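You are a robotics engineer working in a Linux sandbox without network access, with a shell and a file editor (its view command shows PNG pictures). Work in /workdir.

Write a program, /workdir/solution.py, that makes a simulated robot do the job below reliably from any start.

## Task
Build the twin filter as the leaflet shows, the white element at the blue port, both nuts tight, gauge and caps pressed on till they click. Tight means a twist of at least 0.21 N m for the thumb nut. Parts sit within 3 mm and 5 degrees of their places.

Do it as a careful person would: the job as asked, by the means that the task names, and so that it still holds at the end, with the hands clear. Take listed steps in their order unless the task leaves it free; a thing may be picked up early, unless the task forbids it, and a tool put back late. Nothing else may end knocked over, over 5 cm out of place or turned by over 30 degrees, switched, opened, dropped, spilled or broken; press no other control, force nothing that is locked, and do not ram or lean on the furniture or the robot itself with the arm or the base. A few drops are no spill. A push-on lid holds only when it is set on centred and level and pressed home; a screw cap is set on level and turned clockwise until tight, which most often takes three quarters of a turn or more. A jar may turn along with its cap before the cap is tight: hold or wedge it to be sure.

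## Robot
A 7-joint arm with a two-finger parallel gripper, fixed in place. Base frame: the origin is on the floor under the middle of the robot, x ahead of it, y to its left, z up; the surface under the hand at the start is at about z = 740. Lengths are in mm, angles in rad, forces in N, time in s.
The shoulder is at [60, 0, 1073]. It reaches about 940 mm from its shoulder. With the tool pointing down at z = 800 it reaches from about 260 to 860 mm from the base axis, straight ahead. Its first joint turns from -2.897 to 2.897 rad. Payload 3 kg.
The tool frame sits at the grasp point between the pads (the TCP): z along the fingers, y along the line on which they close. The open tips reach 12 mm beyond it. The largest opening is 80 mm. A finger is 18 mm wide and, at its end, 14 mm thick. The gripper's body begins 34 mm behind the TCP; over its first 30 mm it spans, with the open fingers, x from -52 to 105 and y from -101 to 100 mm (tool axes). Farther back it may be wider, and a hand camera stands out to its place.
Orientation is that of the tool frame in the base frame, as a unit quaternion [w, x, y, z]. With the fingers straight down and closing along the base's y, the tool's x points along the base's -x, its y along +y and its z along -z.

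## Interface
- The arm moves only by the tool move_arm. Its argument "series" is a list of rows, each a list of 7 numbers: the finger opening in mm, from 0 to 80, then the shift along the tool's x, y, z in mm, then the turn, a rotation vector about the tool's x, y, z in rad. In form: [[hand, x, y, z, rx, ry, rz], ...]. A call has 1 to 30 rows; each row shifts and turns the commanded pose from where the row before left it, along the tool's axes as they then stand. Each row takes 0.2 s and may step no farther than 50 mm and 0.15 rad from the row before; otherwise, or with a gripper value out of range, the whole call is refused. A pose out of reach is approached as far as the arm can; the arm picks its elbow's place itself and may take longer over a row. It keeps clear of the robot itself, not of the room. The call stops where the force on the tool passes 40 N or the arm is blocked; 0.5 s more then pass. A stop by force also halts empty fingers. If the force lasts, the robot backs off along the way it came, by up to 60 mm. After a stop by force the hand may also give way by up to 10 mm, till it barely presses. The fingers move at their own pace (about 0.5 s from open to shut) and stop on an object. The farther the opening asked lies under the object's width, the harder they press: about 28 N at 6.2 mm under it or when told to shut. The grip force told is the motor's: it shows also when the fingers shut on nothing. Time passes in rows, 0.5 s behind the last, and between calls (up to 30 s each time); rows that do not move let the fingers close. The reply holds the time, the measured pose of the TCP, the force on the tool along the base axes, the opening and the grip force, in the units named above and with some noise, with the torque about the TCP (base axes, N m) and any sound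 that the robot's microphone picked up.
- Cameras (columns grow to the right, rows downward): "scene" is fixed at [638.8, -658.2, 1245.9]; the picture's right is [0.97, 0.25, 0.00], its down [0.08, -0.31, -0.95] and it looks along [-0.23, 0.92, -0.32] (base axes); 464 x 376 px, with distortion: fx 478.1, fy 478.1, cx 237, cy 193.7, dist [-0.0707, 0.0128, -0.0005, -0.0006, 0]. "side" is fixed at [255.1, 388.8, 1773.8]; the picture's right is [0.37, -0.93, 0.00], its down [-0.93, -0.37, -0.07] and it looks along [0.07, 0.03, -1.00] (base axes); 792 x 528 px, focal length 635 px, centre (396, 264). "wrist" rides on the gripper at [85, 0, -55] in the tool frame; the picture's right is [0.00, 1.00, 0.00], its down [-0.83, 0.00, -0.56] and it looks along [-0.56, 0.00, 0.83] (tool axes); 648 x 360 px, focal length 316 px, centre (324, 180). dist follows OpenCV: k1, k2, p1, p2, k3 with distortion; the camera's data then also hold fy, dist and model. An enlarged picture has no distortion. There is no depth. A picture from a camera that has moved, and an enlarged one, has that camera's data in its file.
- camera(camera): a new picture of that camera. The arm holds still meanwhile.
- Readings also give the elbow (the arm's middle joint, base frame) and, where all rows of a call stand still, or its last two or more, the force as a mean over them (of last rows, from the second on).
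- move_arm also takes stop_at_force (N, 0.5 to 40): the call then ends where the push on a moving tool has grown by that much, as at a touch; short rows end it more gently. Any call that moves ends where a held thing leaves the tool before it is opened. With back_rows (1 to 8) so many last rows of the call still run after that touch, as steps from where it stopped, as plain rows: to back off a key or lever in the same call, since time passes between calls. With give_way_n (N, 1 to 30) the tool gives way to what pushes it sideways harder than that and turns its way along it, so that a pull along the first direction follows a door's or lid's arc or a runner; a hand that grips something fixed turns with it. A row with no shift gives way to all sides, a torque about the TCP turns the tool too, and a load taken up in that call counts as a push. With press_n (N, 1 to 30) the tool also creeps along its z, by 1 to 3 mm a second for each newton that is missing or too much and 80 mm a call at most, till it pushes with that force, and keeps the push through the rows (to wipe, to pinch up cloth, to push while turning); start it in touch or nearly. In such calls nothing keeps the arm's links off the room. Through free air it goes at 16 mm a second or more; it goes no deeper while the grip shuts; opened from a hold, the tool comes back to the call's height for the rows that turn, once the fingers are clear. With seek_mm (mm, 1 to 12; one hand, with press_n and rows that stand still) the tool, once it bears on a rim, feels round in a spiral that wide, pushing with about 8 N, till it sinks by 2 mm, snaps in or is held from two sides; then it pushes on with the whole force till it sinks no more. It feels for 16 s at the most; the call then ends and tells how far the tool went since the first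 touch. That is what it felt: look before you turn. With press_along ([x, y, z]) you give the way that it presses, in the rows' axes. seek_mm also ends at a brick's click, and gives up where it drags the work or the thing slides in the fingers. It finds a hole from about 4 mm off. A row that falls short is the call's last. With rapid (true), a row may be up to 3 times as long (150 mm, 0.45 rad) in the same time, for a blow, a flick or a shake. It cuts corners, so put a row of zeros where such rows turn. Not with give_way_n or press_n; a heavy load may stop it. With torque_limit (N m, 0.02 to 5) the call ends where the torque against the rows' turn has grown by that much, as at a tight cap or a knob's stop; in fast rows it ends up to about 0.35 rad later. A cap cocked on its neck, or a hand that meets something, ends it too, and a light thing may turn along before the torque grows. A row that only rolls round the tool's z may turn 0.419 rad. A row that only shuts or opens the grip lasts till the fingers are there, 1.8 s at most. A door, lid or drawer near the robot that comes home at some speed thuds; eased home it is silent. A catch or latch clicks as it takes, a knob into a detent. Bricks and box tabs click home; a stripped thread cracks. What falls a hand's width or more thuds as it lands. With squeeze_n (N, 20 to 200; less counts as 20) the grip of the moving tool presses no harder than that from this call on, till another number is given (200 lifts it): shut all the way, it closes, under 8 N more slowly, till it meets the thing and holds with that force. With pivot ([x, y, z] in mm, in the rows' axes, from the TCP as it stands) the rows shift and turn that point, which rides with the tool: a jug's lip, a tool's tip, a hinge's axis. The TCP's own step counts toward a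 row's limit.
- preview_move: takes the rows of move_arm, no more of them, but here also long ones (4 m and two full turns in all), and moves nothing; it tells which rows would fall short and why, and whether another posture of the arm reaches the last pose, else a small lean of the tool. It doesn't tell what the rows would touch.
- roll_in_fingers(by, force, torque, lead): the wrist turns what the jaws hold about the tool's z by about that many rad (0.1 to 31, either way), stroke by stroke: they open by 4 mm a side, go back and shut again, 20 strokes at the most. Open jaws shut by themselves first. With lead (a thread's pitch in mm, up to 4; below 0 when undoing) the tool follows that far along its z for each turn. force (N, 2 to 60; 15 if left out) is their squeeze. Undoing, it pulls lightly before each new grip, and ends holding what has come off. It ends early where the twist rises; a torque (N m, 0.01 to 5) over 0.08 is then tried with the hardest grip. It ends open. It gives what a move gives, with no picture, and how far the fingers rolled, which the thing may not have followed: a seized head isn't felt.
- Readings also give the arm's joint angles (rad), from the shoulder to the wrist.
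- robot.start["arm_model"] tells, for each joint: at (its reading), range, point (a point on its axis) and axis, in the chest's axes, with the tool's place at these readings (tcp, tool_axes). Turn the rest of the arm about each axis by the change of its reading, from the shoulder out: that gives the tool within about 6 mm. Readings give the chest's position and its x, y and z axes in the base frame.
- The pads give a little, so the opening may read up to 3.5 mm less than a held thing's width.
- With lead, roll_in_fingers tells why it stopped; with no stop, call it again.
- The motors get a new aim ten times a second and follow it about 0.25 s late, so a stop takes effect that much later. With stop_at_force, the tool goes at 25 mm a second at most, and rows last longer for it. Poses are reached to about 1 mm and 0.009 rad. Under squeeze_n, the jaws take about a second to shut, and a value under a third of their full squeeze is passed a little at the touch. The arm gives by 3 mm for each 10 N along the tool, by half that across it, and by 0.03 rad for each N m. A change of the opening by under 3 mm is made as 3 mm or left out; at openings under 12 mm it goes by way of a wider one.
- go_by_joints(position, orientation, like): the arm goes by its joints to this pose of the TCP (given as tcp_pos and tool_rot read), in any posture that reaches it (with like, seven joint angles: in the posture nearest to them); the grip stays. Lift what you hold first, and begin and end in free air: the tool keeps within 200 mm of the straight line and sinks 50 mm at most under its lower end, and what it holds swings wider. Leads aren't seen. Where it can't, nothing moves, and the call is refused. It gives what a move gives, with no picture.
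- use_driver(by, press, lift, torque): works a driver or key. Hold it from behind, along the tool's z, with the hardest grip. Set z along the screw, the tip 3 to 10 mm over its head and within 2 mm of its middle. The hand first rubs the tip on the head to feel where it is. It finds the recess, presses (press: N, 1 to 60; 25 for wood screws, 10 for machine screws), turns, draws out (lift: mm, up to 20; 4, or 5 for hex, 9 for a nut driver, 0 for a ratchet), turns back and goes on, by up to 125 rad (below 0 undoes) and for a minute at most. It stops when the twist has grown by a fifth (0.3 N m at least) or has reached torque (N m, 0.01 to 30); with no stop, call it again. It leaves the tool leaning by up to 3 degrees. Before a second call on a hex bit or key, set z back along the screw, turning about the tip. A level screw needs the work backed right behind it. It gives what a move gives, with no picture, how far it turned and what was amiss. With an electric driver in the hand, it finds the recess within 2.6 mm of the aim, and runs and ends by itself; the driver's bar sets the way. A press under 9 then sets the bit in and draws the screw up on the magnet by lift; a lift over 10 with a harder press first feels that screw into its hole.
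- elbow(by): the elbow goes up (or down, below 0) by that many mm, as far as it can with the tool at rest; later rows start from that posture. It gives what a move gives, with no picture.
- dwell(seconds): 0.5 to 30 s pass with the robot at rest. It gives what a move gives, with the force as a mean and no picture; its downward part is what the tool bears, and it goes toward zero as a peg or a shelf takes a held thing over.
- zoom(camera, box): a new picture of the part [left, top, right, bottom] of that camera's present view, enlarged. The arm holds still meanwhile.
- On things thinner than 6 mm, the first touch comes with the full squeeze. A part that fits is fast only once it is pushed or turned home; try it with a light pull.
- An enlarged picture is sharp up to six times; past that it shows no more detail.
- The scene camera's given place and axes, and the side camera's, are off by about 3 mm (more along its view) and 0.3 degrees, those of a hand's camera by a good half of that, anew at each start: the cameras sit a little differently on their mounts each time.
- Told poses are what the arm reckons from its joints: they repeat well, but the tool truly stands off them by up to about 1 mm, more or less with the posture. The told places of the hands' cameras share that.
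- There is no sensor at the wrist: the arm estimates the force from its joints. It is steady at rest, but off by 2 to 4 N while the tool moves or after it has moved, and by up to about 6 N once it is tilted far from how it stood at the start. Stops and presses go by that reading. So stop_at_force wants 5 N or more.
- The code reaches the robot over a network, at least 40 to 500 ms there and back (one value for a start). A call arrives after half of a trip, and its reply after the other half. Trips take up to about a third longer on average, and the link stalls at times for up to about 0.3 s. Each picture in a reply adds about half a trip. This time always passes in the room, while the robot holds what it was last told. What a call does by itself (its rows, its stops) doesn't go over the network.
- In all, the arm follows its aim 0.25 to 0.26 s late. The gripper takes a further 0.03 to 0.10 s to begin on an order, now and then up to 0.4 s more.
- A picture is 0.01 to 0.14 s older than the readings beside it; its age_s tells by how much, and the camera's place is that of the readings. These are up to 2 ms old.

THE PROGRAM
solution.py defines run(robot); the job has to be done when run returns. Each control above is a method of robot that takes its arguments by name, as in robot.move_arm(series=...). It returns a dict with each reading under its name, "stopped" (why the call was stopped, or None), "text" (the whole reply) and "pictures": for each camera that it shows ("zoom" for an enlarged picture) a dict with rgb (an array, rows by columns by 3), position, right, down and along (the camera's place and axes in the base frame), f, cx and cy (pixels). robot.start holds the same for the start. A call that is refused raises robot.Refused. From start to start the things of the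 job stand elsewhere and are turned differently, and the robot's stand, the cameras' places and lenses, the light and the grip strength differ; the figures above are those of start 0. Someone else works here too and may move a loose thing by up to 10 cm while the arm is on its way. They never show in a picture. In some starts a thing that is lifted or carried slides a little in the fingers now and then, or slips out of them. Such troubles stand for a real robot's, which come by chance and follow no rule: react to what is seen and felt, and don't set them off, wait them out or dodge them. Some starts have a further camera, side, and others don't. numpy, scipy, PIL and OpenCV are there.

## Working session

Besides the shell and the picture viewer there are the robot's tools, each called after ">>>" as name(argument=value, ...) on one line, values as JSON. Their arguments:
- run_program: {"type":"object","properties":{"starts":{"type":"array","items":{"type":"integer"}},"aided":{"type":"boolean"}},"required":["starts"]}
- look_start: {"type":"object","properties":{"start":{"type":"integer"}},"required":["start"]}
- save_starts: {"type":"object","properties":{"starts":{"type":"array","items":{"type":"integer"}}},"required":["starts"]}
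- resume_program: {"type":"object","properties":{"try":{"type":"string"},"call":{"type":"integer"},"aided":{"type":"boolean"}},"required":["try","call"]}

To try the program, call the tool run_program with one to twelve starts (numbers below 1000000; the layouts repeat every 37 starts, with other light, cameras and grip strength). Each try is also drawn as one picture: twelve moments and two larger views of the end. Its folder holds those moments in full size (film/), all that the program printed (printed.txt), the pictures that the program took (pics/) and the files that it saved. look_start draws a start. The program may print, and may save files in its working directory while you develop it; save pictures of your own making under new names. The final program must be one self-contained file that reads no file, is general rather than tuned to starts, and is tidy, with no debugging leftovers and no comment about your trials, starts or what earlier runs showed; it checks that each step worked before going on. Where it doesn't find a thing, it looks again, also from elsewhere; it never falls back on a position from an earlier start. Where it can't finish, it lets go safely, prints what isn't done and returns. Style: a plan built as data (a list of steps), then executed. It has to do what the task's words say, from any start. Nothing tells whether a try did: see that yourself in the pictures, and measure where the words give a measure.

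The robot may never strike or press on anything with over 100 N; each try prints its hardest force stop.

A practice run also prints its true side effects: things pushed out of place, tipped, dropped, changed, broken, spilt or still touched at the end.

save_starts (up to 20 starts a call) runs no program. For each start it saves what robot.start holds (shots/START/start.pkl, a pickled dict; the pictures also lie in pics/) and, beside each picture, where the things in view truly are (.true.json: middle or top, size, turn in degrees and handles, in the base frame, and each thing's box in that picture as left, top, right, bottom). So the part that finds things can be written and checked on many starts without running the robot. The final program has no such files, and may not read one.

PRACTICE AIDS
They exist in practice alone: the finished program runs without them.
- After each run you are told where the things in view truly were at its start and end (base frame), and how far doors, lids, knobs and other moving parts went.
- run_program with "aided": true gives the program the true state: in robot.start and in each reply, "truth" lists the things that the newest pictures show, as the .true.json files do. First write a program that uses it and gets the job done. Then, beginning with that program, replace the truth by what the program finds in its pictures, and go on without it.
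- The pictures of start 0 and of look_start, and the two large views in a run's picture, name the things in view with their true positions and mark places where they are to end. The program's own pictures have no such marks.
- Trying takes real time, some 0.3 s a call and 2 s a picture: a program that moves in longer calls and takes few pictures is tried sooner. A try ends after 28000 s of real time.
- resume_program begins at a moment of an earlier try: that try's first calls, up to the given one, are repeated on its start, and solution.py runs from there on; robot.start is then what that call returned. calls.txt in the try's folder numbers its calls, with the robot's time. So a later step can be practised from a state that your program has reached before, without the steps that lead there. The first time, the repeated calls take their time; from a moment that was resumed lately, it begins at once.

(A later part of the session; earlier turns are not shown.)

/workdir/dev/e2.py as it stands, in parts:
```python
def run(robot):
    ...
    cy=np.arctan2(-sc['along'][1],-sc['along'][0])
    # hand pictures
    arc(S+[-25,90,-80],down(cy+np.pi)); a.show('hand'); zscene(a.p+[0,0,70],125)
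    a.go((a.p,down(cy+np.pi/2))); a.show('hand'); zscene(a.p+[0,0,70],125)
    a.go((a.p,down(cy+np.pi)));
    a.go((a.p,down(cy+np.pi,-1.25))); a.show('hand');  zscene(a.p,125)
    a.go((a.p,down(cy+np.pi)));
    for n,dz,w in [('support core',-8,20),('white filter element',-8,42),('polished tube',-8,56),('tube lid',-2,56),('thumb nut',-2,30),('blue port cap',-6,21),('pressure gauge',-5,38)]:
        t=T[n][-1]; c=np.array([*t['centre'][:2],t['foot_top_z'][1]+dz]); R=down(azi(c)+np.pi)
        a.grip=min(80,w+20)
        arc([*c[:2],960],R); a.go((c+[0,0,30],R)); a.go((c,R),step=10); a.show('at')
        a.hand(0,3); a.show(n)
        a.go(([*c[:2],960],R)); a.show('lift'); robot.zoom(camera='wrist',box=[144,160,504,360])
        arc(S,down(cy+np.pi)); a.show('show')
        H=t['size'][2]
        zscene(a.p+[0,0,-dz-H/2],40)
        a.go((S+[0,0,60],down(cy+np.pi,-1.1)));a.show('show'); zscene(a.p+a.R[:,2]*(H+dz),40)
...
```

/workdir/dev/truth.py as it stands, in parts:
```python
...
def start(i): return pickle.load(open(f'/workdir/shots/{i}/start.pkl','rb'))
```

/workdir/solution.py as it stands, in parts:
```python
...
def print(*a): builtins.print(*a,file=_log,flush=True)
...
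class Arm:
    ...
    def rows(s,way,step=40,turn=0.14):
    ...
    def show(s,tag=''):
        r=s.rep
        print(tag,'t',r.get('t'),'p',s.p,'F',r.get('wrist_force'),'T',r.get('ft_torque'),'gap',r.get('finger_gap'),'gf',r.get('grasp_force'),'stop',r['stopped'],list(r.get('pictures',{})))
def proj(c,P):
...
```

>>> run_program(starts=[0])

```text
start 0: the program ran to its end; ended at 48 s after 48 calls; force stops 0; side effects: none; picture: runs/007_start0/film.png
truly, at the start (base frame, mm): filter manifold middle [310.0, 423.0, 802.0], turned -45.0 degrees; seal ring middle [414.0, 590.0, 755.0], turned -52.0 degrees; support core middle [216.0, 308.0, 767.0], turned -69.0 degrees; white filter element middle [439.0, 272.0, 767.0], turned -27.0 degrees; polished tube middle [148.0, 436.0, 775.0], turned -123.0 degrees; tube lid middle [16.0, 565.0, 748.0], turned 36.0 degrees; seal ring middle [462.0, 529.0, 755.0], turned -52.0 degrees; support core middle [449.0, 166.0, 767.0], turned 115.0 degrees; black filter element middle [172.0, 610.0, 767.0], turned 28.0 degrees; polished tube middle [547.0, 301.0, 775.0], turned 160.0 degrees; tube lid middle [302.0, 222.0, 748.0], turned 88.0 degrees; thumb nut middle [298.0, 618.0, 749.0], turned -25.0 degrees; blue port cap middle [367.0, 650.0, 751.0], turned 63.0 degrees; thumb nut middle [589.0, 430.0, 749.0], turned -79.0 degrees; red port cap middle [553.0, 498.0, 751.0], turned 36.0 degrees; pressure gauge middle [636.0, 474.0, 756.0], turned -23.0 degrees
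truly, at the end (base frame, mm): filter manifold middle [310.0, 423.0, 802.0], turned -45.0 degrees; seal ring middle [414.0, 590.0, 755.0], turned -52.0 degrees; support core middle [216.0, 308.0, 767.0], turned -69.0 degrees; white filter element middle [439.0, 272.0, 767.0], turned -27.0 degrees; polished tube middle [148.0, 436.0, 775.0], turned -123.0 degrees; tube lid middle [16.0, 565.0, 748.0], turned 36.0 degrees; seal ring middle [462.0, 529.0, 755.0], turned -52.0 degrees; support core middle [449.0, 166.0, 767.0], turned 115.0 degrees; black filter element middle [172.0, 610.0, 767.0], turned 28.0 degrees; polished tube middle [547.0, 301.0, 775.0], turned 160.0 degrees; tube lid middle [302.0, 222.0, 748.0], turned 88.0 degrees; thumb nut middle [298.0, 618.0, 749.0], turned -25.0 degrees; blue port cap middle [367.0, 650.0, 751.0], turned 63.0 degrees; thumb nut middle [589.0, 430.0, 749.0], turned -79.0 degrees; red port cap middle [553.0, 498.0, 751.0], turned 36.0 degrees; pressure gauge middle [636.0, 474.0, 756.0], turned -23.0 degrees
```

```bash
cd /workdir; cat runs/007*/log.txt | cut -c1-100; cat > dev/handgrid.py <<'E'
import pickle,numpy as np,cv2
D=pickle.load(open('runs/007_start0/data.pkl','rb'))
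def proj(c,P):
    d=np.array(P,float)-c['position']; z=d@c['along']
    return np.stack([c['cx']+c['f']*(d@c['right'])/z,c['cy']+c['f']*(d@c['down'])/z],-1)
out=[]
for idx,ax in (([0,1,2,3],0),([4,5,6,7],1)):
    s=np.arange(-125,125,.25); z=np.arange(-200,25,.25); X,Z=np.meshgrid(s,z)
    W=None
    for i in idx:
        d=D[i]; P=np.zeros(X.shape+(3,)); P[...,ax]=X; P[...,2]=Z
        u=(proj(d['pic'],P@d['R'].T+d['p'])-.5).astype(np.float32)
        im=cv2.remap(d['pic']['rgb'],u,None,cv2.INTER_CUBIC)
        ok=(u[...,0]>1)&(u[...,0]<462)&(u[...,1]>1)&(u[...,1]<378)
        if W is None: W=im
        else: W[ok]=im[ok]
    O=W.copy()
    for v in range(-120,125,10):
        cv2.line(O,((v+125)*4,0),((v+125)*4,900),(255,255,0) if v%50 else (255,0,0),1)
    for v in range(-200,25,10):
        cv2.line(O,(0,(v+200)*4),(1000,(v+200)*4),(255,255,0) if v%50 else (255,0,0),1)
    out.append(cv2.addWeighted(W,.7,O,.3,0))
cv2.imwrite('/tmp/a.png',np.hstack(out)[...,::-1])
E
python3 dev/handgrid.py
```

```text
 t 5.3 p [ 469.7   99.8 1081.3] F [-0.4, 0.0, 1.1] T [0.05, -0.29, 0.02] gap 80.0 gf 0.1 stop None [
 t 10.3 p [ 470.5   99.4 1079.5] F [-1.4, 2.3, 1.2] T [-0.39, -0.38, 0.01] gap 80.0 gf 0.2 stop None
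 t 14.6 p [ 469.9   97.7 1081. ] F [0.5, 0.0, -0.7] T [-0.1, -0.19, 0.05] gap 80.0 gf 0.1 stop None 
zero t 19.5 p [ 469.8  100.3 1079.8] F [-0.8, 1.6, 1.9] T [-0.37, -0.31, -0.12] gap 80.0 gf 0.0 stop
zero t 20.4 p [ 469.8  100.4 1079.8] F [-0.9, 1.7, 1.9] T [-0.39, -0.31, -0.13] gap 80.0 gf 0.0 stop
zero t 21.3 p [ 469.8  100.3 1079.8] F [-0.9, 1.7, 1.9] T [-0.38, -0.32, -0.11] gap 80.0 gf 0.0 stop
x.3 t 22.2 p [ 469.8  100.3 1079.8] F [-0.8, 1.7, 1.9] T [-0.38, -0.31, -0.11] gap 80.0 gf 0.1 stop 
x.3 t 23.0 p [ 469.8  100.3 1079.8] F [-0.9, 1.7, 1.8] T [-0.38, -0.33, -0.12] gap 80.0 gf 0.1 stop 
x.3 t 23.9 p [ 469.5  101.2 1079.9] F [-1.4, 1.0, 1.7] T [-0.29, -0.35, -0.16] gap 80.0 gf 0.0 stop 
x.3 t 24.8 p [ 469.5  101.1 1079.9] F [-1.5, 1.0, 1.8] T [-0.28, -0.34, -0.16] gap 80.0 gf 0.0 stop 
x.3 t 25.7 p [ 469.5  101.1 1079.9] F [-1.5, 1.0, 1.7] T [-0.29, -0.36, -0.16] gap 80.0 gf 0.1 stop 
x.3 t 26.6 p [ 469.3  102.3 1080. ] F [-1.0, 1.0, 1.4] T [-0.31, -0.29, -0.13] gap 80.0 gf 0.2 stop 
x-.3 t 27.4 p [ 469.3  102.2 1080. ] F [-1.0, 0.9, 1.5] T [-0.32, -0.28, -0.14] gap 80.0 gf 0.1 stop
x-.3 t 28.3 p [ 469.5  101.3 1079.8] F [-1.0, 1.5, 1.0] T [-0.42, -0.29, -0.1] gap 80.0 gf 0.1 stop 
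x-.3 t 29.2 p [ 469.5  101.3 1079.8] F [-0.9, 1.4, 1.0] T [-0.41, -0.29, -0.13] gap 80.0 gf 0.1 stop
x-.3 t 30.0 p [ 469.5  101.4 1079.8] F [-0.9, 1.4, 0.9] T [-0.4, -0.3, -0.13] gap 80.0 gf 0.0 stop N
x-.3 t 30.9 p [ 469.7  100.1 1079.8] F [-1.4, 1.5, 1.0] T [-0.37, -0.34, -0.16] gap 80.0 gf 0.1 stop
x-.3 t 31.8 p [ 469.7  100.2 1079.8] F [-1.5, 1.6, 1.0] T [-0.35, -0.34, -0.17] gap 80.0 gf 0.1 stop
err [-0.12 -0.1  -0.13] [ 3.1  -6.51  5.03]
err [ 1.08  0.2  -0.13] [-4.46  0.33  2.29]
err [-0.32  0.3  -0.13] [ 1.02  1.72 -3.89]
err [-0.12 -0.9  -0.23] [ 1.02  1.72 -3.89]
err [-0.64  1.13  0.74] [-4.24  1.41  3.65]
err [ 0.46 -0.17 -0.46] [ 7.07 -4.23  3.65]
err [-0.34  0.03 -0.06] [-4.24  1.41 -4.83]
err [-0.24  0.23  0.54] [-0.    2.83  2.24]
err [ 0.1  -0.41 -0.26] [ 1.72 -1.03 -2.15]
err [-0.1   0.39 -0.26] [ 2.4  -3.77  0.59]
err [ 0.1  -0.71  0.74] [-1.37  5.49  0.59]
err [-0.1   0.39 -0.16] [ 2.4  -3.77  0.59]
err [ 0.55 -0.32  0.89] [0.   0.   1.97]
err [ 0.15  0.58 -0.71] [-1.34 -1.49  1.97]
err [-0.95 -0.52  0.39] [-1.33 -1.49 -5.17]
err [0.35 0.48 0.49] [-1.64  4.16 -0.86]
```

View /tmp/a.png

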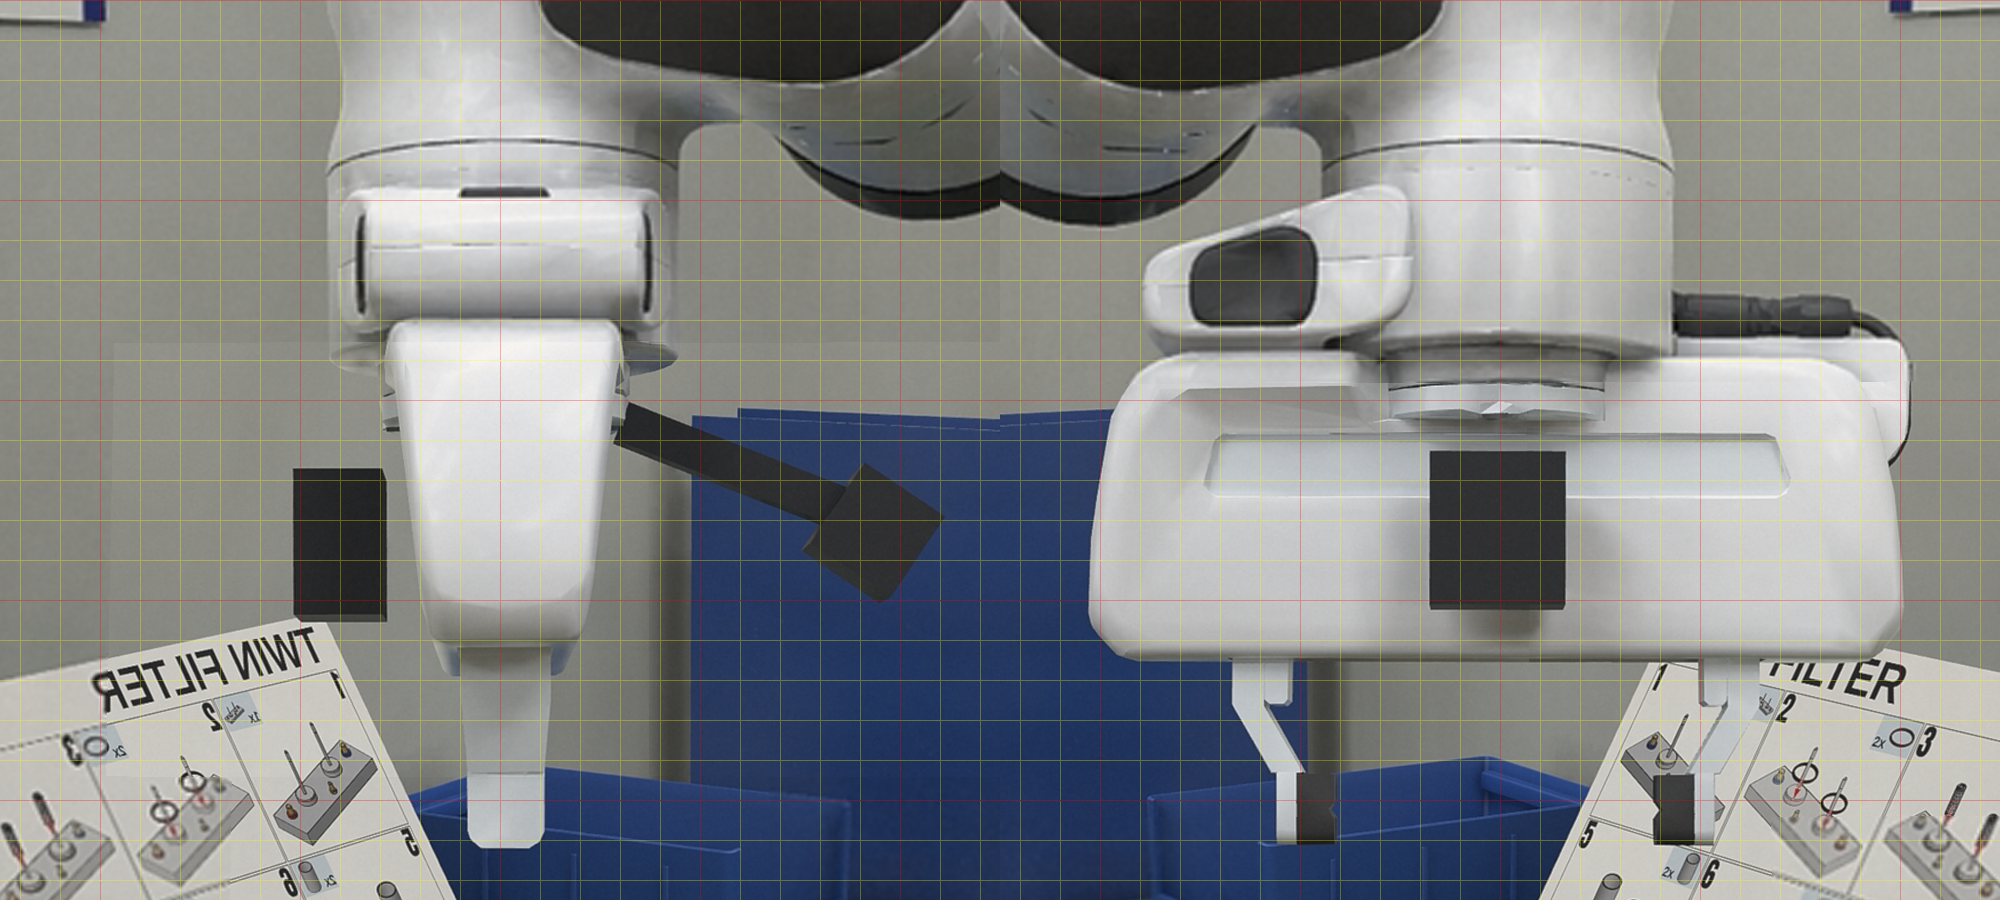

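```bash
cd /workdir; cat > dev/m0.py <<'E'
import numpy as np, cv2, pickle, time, builtins
from scipy.spatial.transform import Rotation
from scipy.optimize import least_squares
np.set_printoptions(precision=2,suppress=True,linewidth=200)
_log=open('log.txt','w')
def log(*a): builtins.print(*a,file=_log,flush=True)
UP=np.array([0,0,1.])
def rot(v): return Rotation.from_rotvec(v).as_matrix()
def wrap(a): return (a+np.pi)%(2*np.pi)-np.pi
def unit(a): return np.array([np.cos(a),np.sin(a)])
def facing(yaw):
    x=np.array([*unit(yaw),0]); return np.stack([x,np.cross(-UP,x),-UP],1)
class Arm:
    def __init__(s,robot):
        s.robot=robot; s.grip=80; s.hub=np.array([60.,0]); s.read(robot.start,1)
    def read(s,r,trust):
        s.rep=r; s.p=np.array(r['tcp_pos'],float); w,*v=r['tool_rot']; s.R=Rotation.from_quat([*v,w]).as_matrix()
        if trust==1 or r['stopped'] or np.linalg.norm(s.p-s.cp)>3: s.cp,s.cR=s.p,s.R
        else:
            s.cp=s.cp+trust*(s.p-s.cp); s.cR=s.cR@rot(trust*Rotation.from_matrix(s.cR.T@s.R).as_rotvec())
        return r
    def az(s,p): return np.arctan2(*(p[:2]-s.hub)[::-1])
    def twist(s,p,R): return (np.arctan2(-R[0,1],R[1,1])+np.pi-s.az(p)+np.pi+2.35)%(2*np.pi)-2.35
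    def go(s,*way,step=45,**kw):
        p,R=s.cp,s.cR; rows=[]
        for p1,R1 in way:
            p1=np.array(p1,float); rv=Rotation.from_matrix(R.T@R1).as_rotvec()
            n=int(max(1,np.ceil(np.linalg.norm(p1-p)/step),np.ceil(np.linalg.norm(rv)/.14))); d=(p1-p)/n
            for i in range(n):
                row=[float(v) for v in (s.grip,*(R.T@d),*(rv/n))]; R=R@rot(rv/n); p=p+d; rows.append((row,p,R))
        for i in range(0,len(rows),30):
            part=rows[i:i+30]; r=s.robot.move_arm(series=[x[0] for x in part],**kw); s.cp,s.cR=part[-1][1:]
            s.read(r,0.35)
            if r['stopped']: break
        return r
    def still(s,g=None,n=1,**kw):
        if g is not None: s.grip=g
        return s.read(s.robot.move_arm(series=[[s.grip,0,0,0,0,0,0]]*n,**kw),1 if 'press_n' in kw else 0)
    def travel(s,p,yaw,z=960):
        p=np.array(p,float); R=facing(yaw); a0,a1=s.az(s.cp),s.az(p); t0,t1=s.twist(s.cp,s.cR),s.twist(p,R)
        r0,r1=np.linalg.norm(s.cp[:2]-s.hub),np.linalg.norm(p[:2]-s.hub)
        n=int(np.ceil(max(np.hypot(r1-r0,(a1-a0)*max(r0,r1))/44,abs(a1-a0+t1-t0)/.135,1)))
        way=[([*s.cp[:2],z],s.cR)]
        for f in np.arange(1,n+1)/n:
            a=a0+f*(a1-a0); way.append(([*(s.hub+(r0+f*(r1-r0))*unit(a)),z],facing(a+np.pi+t0+f*(t1-t0))))
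        return s.go(*way,(p,R))
    def show(s,tag=''):
        r=s.rep
        ex={k:v for k,v in r.items() if k not in('stopped','text','t','tcp_pos','tool_rot','wrist_force','ft_torque','finger_gap','grasp_force','joint angles','elbow','chest position','chest axes','truth','pictures',"joints allow a turn about the tool's z of",'mean force')}
        log(tag,'t',r.get('t'),s.p,'F',r.get('wrist_force'),'Tz',r['ft_torque'][2],'gap',r.get('finger_gap'),r.get('grasp_force'),r['stopped'] or '',ex or '')
    def cam(s):
        return dict(position=s.p+s.R@[85,0,-55],right=s.R@[0,1,0],down=s.R@[-.827,0,-.562],along=s.R@[-.562,0,.827],f=316.2,cx=324,cy=180)
    def zoom(s,P,half):
        c=s.cam(); d=np.array(P)-c['position']; z=d@c['along']; u=np.array([324+316.2*(d@c['right'])/z,180+316.2*(d@c['down'])/z]); h=half*316/z
        if not(10<u[0]<638 and 10<u[1]<350): return None
        r=s.robot.zoom(camera='wrist',box=[max(0,u[0]-h*1.8),max(0,u[1]-h),min(648,u[0]+h*1.8),min(360,u[1]+h)])
        s.truth=r.get('truth')
        return dict(pic=r['pictures']['zoom'],R=s.R,p=s.p)
def cam(d,x):
    p=d['pic']; C=np.stack([p['right'],p['down'],p['along']],1); R=d['R']
    return np.array(p['position'])+R@x[:3], R@rot(x[3:6]/300)@R.T@C
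def proj(d,x,P):
    o,C=cam(d,x); v=(P-o)@C; p=d['pic']
    return v[...,:2]/v[...,2:]*p['f']+[p['cx'],p['cy']]
def back(d,x,u,z):
    o,C=cam(d,x); p=d['pic']; v=np.concatenate([(u-[p['cx'],p['cy']])/p['f'],np.ones(u.shape[:-1]+(1,))],-1)@C.T
    return o+v*((z-o[2])/v[...,2:])
def find(d,c,r,z,rng):
    im=cv2.GaussianBlur(d['pic']['rgb'].astype(np.float32),(0,0),1)
    s=np.arange(-r-rng-1,r+rng+1.01,.1); X,Y=np.meshgrid(s,s)
    u=proj(d,np.zeros(6),np.stack([X+c[0],Y+c[1],X*0+z],-1))
    W=cv2.remap(im,(u-.5).astype(np.float32),None,cv2.INTER_LINEAR)
    gx,gy=cv2.Sobel(W,-1,1,0)/8,cv2.Sobel(W,-1,0,1)/8
    n=int(rng*10); h=len(s)//2; S=0
    for t in np.linspace(0,2*np.pi,60,endpoint=False):
        i,j=h+int(round(10*r*np.sin(t))),h+int(round(10*r*np.cos(t)))
        S=S+np.minimum(np.linalg.norm((gx*np.cos(t)+gy*np.sin(t))[i-n:i+n+1,j-n:j+n+1],axis=2),4)
    i,j=np.unravel_index(S.argmax(),S.shape)
    return np.array([c[0]+(j-n)/10,c[1]+(i-n)/10,z]),S.max()/60
SITES=np.array([[-118,12],[-55,12],[0,-30],[55,12],[118,12]],float)
def site(m,k): return m[:2]+SITES[k][0]*unit(m[2])+SITES[k][1]*unit(m[2]+np.pi/2)
def calibrate(a,m):
    obs=[]
    for tw in (-1.5,0,1.57,3.1):
        a.travel([*m[:2],930],a.az(m)+np.pi+tw,930)
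        for k,r,z in [(0,5.3,785),(1,3,863),(2,3.3,785),(3,3,863),(4,5.3,785)]:
            d=a.zoom([*site(m,k),z],20)
            if d:
                P,s=find(d,site(m,k),r,z,6); obs.append((d,k,z,proj(d,np.zeros(6),P)))
    def res(x): return np.concatenate([(back(d,x,u,z+x[9])[:2]-site(x[6:9],k)) for d,k,z,u in obs]+[x[:3]*.05,x[3:6]*.1,x[9:]*.1])
    r=least_squares(res,np.array([0]*6+[*m,0.]),loss='soft_l1',f_scale=.3); log('cal',r.x,np.abs(r.fun).max())
    return r.x[6:9]
def box(x0,x1,y0,y1,z0,z1):
    g=np.stack(np.meshgrid(*[np.linspace(a,b,int((b-a)/7)+2) for a,b in((x0,x1),(y0,y1),(z0,z1))],indexing='ij'),-1)
    k=np.ones(g.shape[:3],bool); k[1:-1,1:-1,:-1]=False
    return g[k]
BODY=np.vstack([box(*b) for b in [(-18,18,-102,102,-45,-34),(-21,21,-102,102,-70,-45),(-25,25,-102,102,-95,-70),(-52,-29,-16,16,-84,-46),(88,102,-13,13,-60,-49),(76,111,-13,13,-84,-57),(30,80,-6,6,-90,-72)]])
def hand(g):
    f=np.vstack([box(-9.5,9.5,0,14.5,-7,12),box(-11,11,8,21,-20,-8),box(-11,11,12,27,-34,-18)])+[0,g/2,0]
    return np.vstack([BODY,f,f*[1,-1,1]])
def clearance(p,R,g,cyl):
    P=hand(g)@R.T+p; C=np.array(cyl)
    h=np.linalg.norm(P[:,None,:2]-C[:,:2],axis=2)-C[:,2]; v=P[:,None,2]-C[:,3]
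    return np.where((h>0)&(v>0),np.hypot(h,v),np.maximum(h,v)).min()
E
cat > dev/e5.py <<'E'
def run(robot):
    a=Arm(robot)
    T={}
    for t in robot.start['truth']: T.setdefault(t['name'],[]).append(t)
    t=T.pop('filter manifold')[0]
    m=calibrate(a,np.array([*t['centre'][:2],np.radians(t['yaw'])]))
    def cyls(skip=None):
        return [(*t['centre'][:2],t['size'][0]/2,t['foot_top_z'][1]) for L in T.values() for t in L if t is not skip]+[(*site(m,k),5,863) for k in (1,3)]
    def best_yaw(p,g,cyl,pref=0):
        tw=np.arange(-1.7,3.3,.05); sc=[min(clearance(p,facing(a.az(p)+np.pi+t),g,cyl),15)-abs(t-pref)*1.0 for t in tw]
        log('  yaw',tw[np.argmax(sc)],max(sc))
        return a.az(p)+np.pi+tw[np.argmax(sc)]
    def tr(name,k):
        a.zoom([*site(m,k),800],60)
        log('  truth',[(t['name'],np.array(t['centre'][:2])-site(m,k),t['foot_top_z'],t['tilt']) for t in a.truth if np.linalg.norm(t['centre'][:2]-site(m,k))<40 and t['name']==name])
    rings=T['seal ring']; rc=[np.array(t['centre'][:2],float) for t in rings]
    for i,k in ((0,1),(1,3)):
        d=rc[i]-rc[1-i]; d/=np.linalg.norm(d); p=np.array([*(rc[i]+27*d),755+(3 if i else 7)])
        yaw=min([np.arctan2(d[1],d[0])+s for s in(np.pi/2,-np.pi/2)],key=lambda y:abs(wrap(y-a.az(p)-np.pi)))
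        a.grip=16; a.travel(p+[0,0,30],yaw); a.go((p,a.cR),step=15); a.show('ring at')
        a.still(0,2); a.show('closed'); off=facing(yaw).T@[*(-27*d),0]
        a.go((p+[0,0,60],a.cR)); a.zoom(a.p+a.R@off,40)
        yaw=a.az(m)+np.pi; q=np.array([*site(m,k),900])-facing(yaw)@off
        a.travel(q,yaw); a.zoom(a.p+a.R@off,45); q[2]=836; a.go((q,facing(yaw)),step=20); a.show('low'); 
        a.go((q-[0,0,12],facing(yaw)),stop_at_force=6); a.show('palm'); a.go((a.p+[0,0,3],facing(yaw))); a.zoom(a.p+a.R@off,45)
        a.still(14,2); a.show('released'); a.go((q+[0,0,80],a.cR)); tr('seal ring',k)
    T.pop('seal ring')
    stack=[]
    def pick(name,dz,i=0):
        t=T[name][i]; p=np.array([*t['centre'][:2],t['foot_top_z'][1]-dz],float); g=min(80,t['size'][0]+16)
        yaw=best_yaw(p,g,cyls(t)+stack); a.grip=g; a.travel(p+[0,0,25],yaw); a.go((p,facing(yaw)),step=15); a.show('at '+name)
        a.still(0,2); a.show('closed'); T[name].pop(i)
        return t['size'][2]-dz,t['size'][0]
    def put(name,k,dz,mouth,seat,press=None):
        L,w=pick(name,dz); q=np.array([*site(m,k),seat+L])
        yaw=best_yaw(q,w+10,cyls()[:-2]+[c for c in stack if np.linalg.norm(c[:2]-q[:2])>5]+[(0,0,1,1)]); R=facing(yaw)
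        a.travel([*q[:2],max(mouth+L+30,925)],yaw); a.zoom([*q[:2],mouth+10],50)
        a.go(([*q[:2],mouth+L+4],R),step=25); a.show(' over'); log('  err',a.p[:2]+a.R[:2,2]*L-q[:2])
        a.go((q-[0,0,4],R),stop_at_force=7,step=10); a.show(' down'); log('  bottom',a.p[2]-L)
        if press:
            a.still(None,8,press_n=press); a.show(' press'); log('  bottom',a.p[2]-L)
            a.go((a.p+[0,0,.5],R)); a.show(' relax')
        if name=='thumb nut':
            for i in range(5):
                r=robot.roll_in_fingers(by=31,torque=0.35,lead=1.5); a.read(r,1); a.show(' roll'); log(r['text'][:0])
                if r['stopped']: break
            a.grip=r['finger_gap']
        a.still(min(80,w+10),2); a.show(' open'); a.go(([*a.cp[:2],930],a.cR)); tr(name,k)
    for k in (1,3): put('support core',k,1,863,777)
    put('white filter element',1,1,863,777); put('black filter element',3,1,863,777)
    for k in (1,3): put('polished tube',k,7,863,770); stack.append(np.array([*site(m,k),28,850])); stack.append(np.array([*site(m,k),15,868]))
    for k in (1,3): put('tube lid',k,2,863,834)
    for k in (1,3): put('thumb nut',k,2,863,850)
    put('pressure gauge',2,1,785,772,25); put('blue port cap',0,3,785,770,25); put('red port cap',4,3,785,770,25)
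E
cat dev/m0.py dev/e5.py > solution.py
```

```text
(no output)
```

>>> run_program(starts=[0], aided=true)

```text
start 0: the program ran to its end; ended at 751 s after 195 calls; force stops 2, the hardest at 40 N; side effects: none; picture: runs/008_start0/film.png
truly, at the start (base frame, mm): filter manifold middle [310.0, 423.0, 802.0], turned -45.0 degrees; seal ring middle [414.0, 590.0, 755.0], turned -52.0 degrees; support core middle [216.0, 308.0, 767.0], turned -69.0 degrees; white filter element middle [439.0, 272.0, 767.0], turned -27.0 degrees; polished tube middle [148.0, 436.0, 775.0], turned -123.0 degrees; tube lid middle [16.0, 565.0, 748.0], turned 36.0 degrees; seal ring middle [462.0, 529.0, 755.0], turned -52.0 degrees; support core middle [449.0, 166.0, 767.0], turned 115.0 degrees; black filter element middle [172.0, 610.0, 767.0], turned 28.0 degrees; polished tube middle [547.0, 301.0, 775.0], turned 160.0 degrees; tube lid middle [302.0, 222.0, 748.0], turned 88.0 degrees; thumb nut middle [298.0, 618.0, 749.0], turned -25.0 degrees; blue port cap middle [367.0, 650.0, 751.0], turned 63.0 degrees; thumb nut middle [589.0, 430.0, 749.0], turned -79.0 degrees; red port cap middle [553.0, 498.0, 751.0], turned 36.0 degrees; pressure gauge middle [636.0, 474.0, 756.0], turned -23.0 degrees
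truly, at the end (base frame, mm): filter manifold middle [311.0, 422.0, 802.0], turned -46.0 degrees; seal ring middle [281.0, 470.0, 768.0], turned -45.0 degrees; support core middle [281.0, 470.0, 805.0], turned -71.0 degrees; white filter element middle [282.0, 470.0, 805.0], turned -2.0 degrees; polished tube middle [281.0, 471.0, 805.0], turned -155.0 degrees; tube lid middle [281.0, 470.0, 841.0], turned -6.0 degrees; seal ring middle [358.0, 391.0, 768.0], turned -31.0 degrees; support core middle [358.0, 392.0, 805.0], turned 144.0 degrees; black filter element middle [357.0, 393.0, 805.0], turned 2.0 degrees; polished tube middle [358.0, 392.0, 805.0], turned -159.0 degrees; tube lid middle [358.0, 392.0, 841.0], turned 111.0 degrees; thumb nut middle [281.0, 470.0, 861.0], turned -48.0 degrees; blue port cap middle [237.0, 515.0, 782.0], turned 102.0 degrees; thumb nut middle [358.0, 392.0, 857.0], turned -123.0 degrees; red port cap middle [402.0, 347.0, 782.0], turned -24.0 degrees; pressure gauge middle [290.0, 401.0, 788.0], turned 78.0 degrees
```

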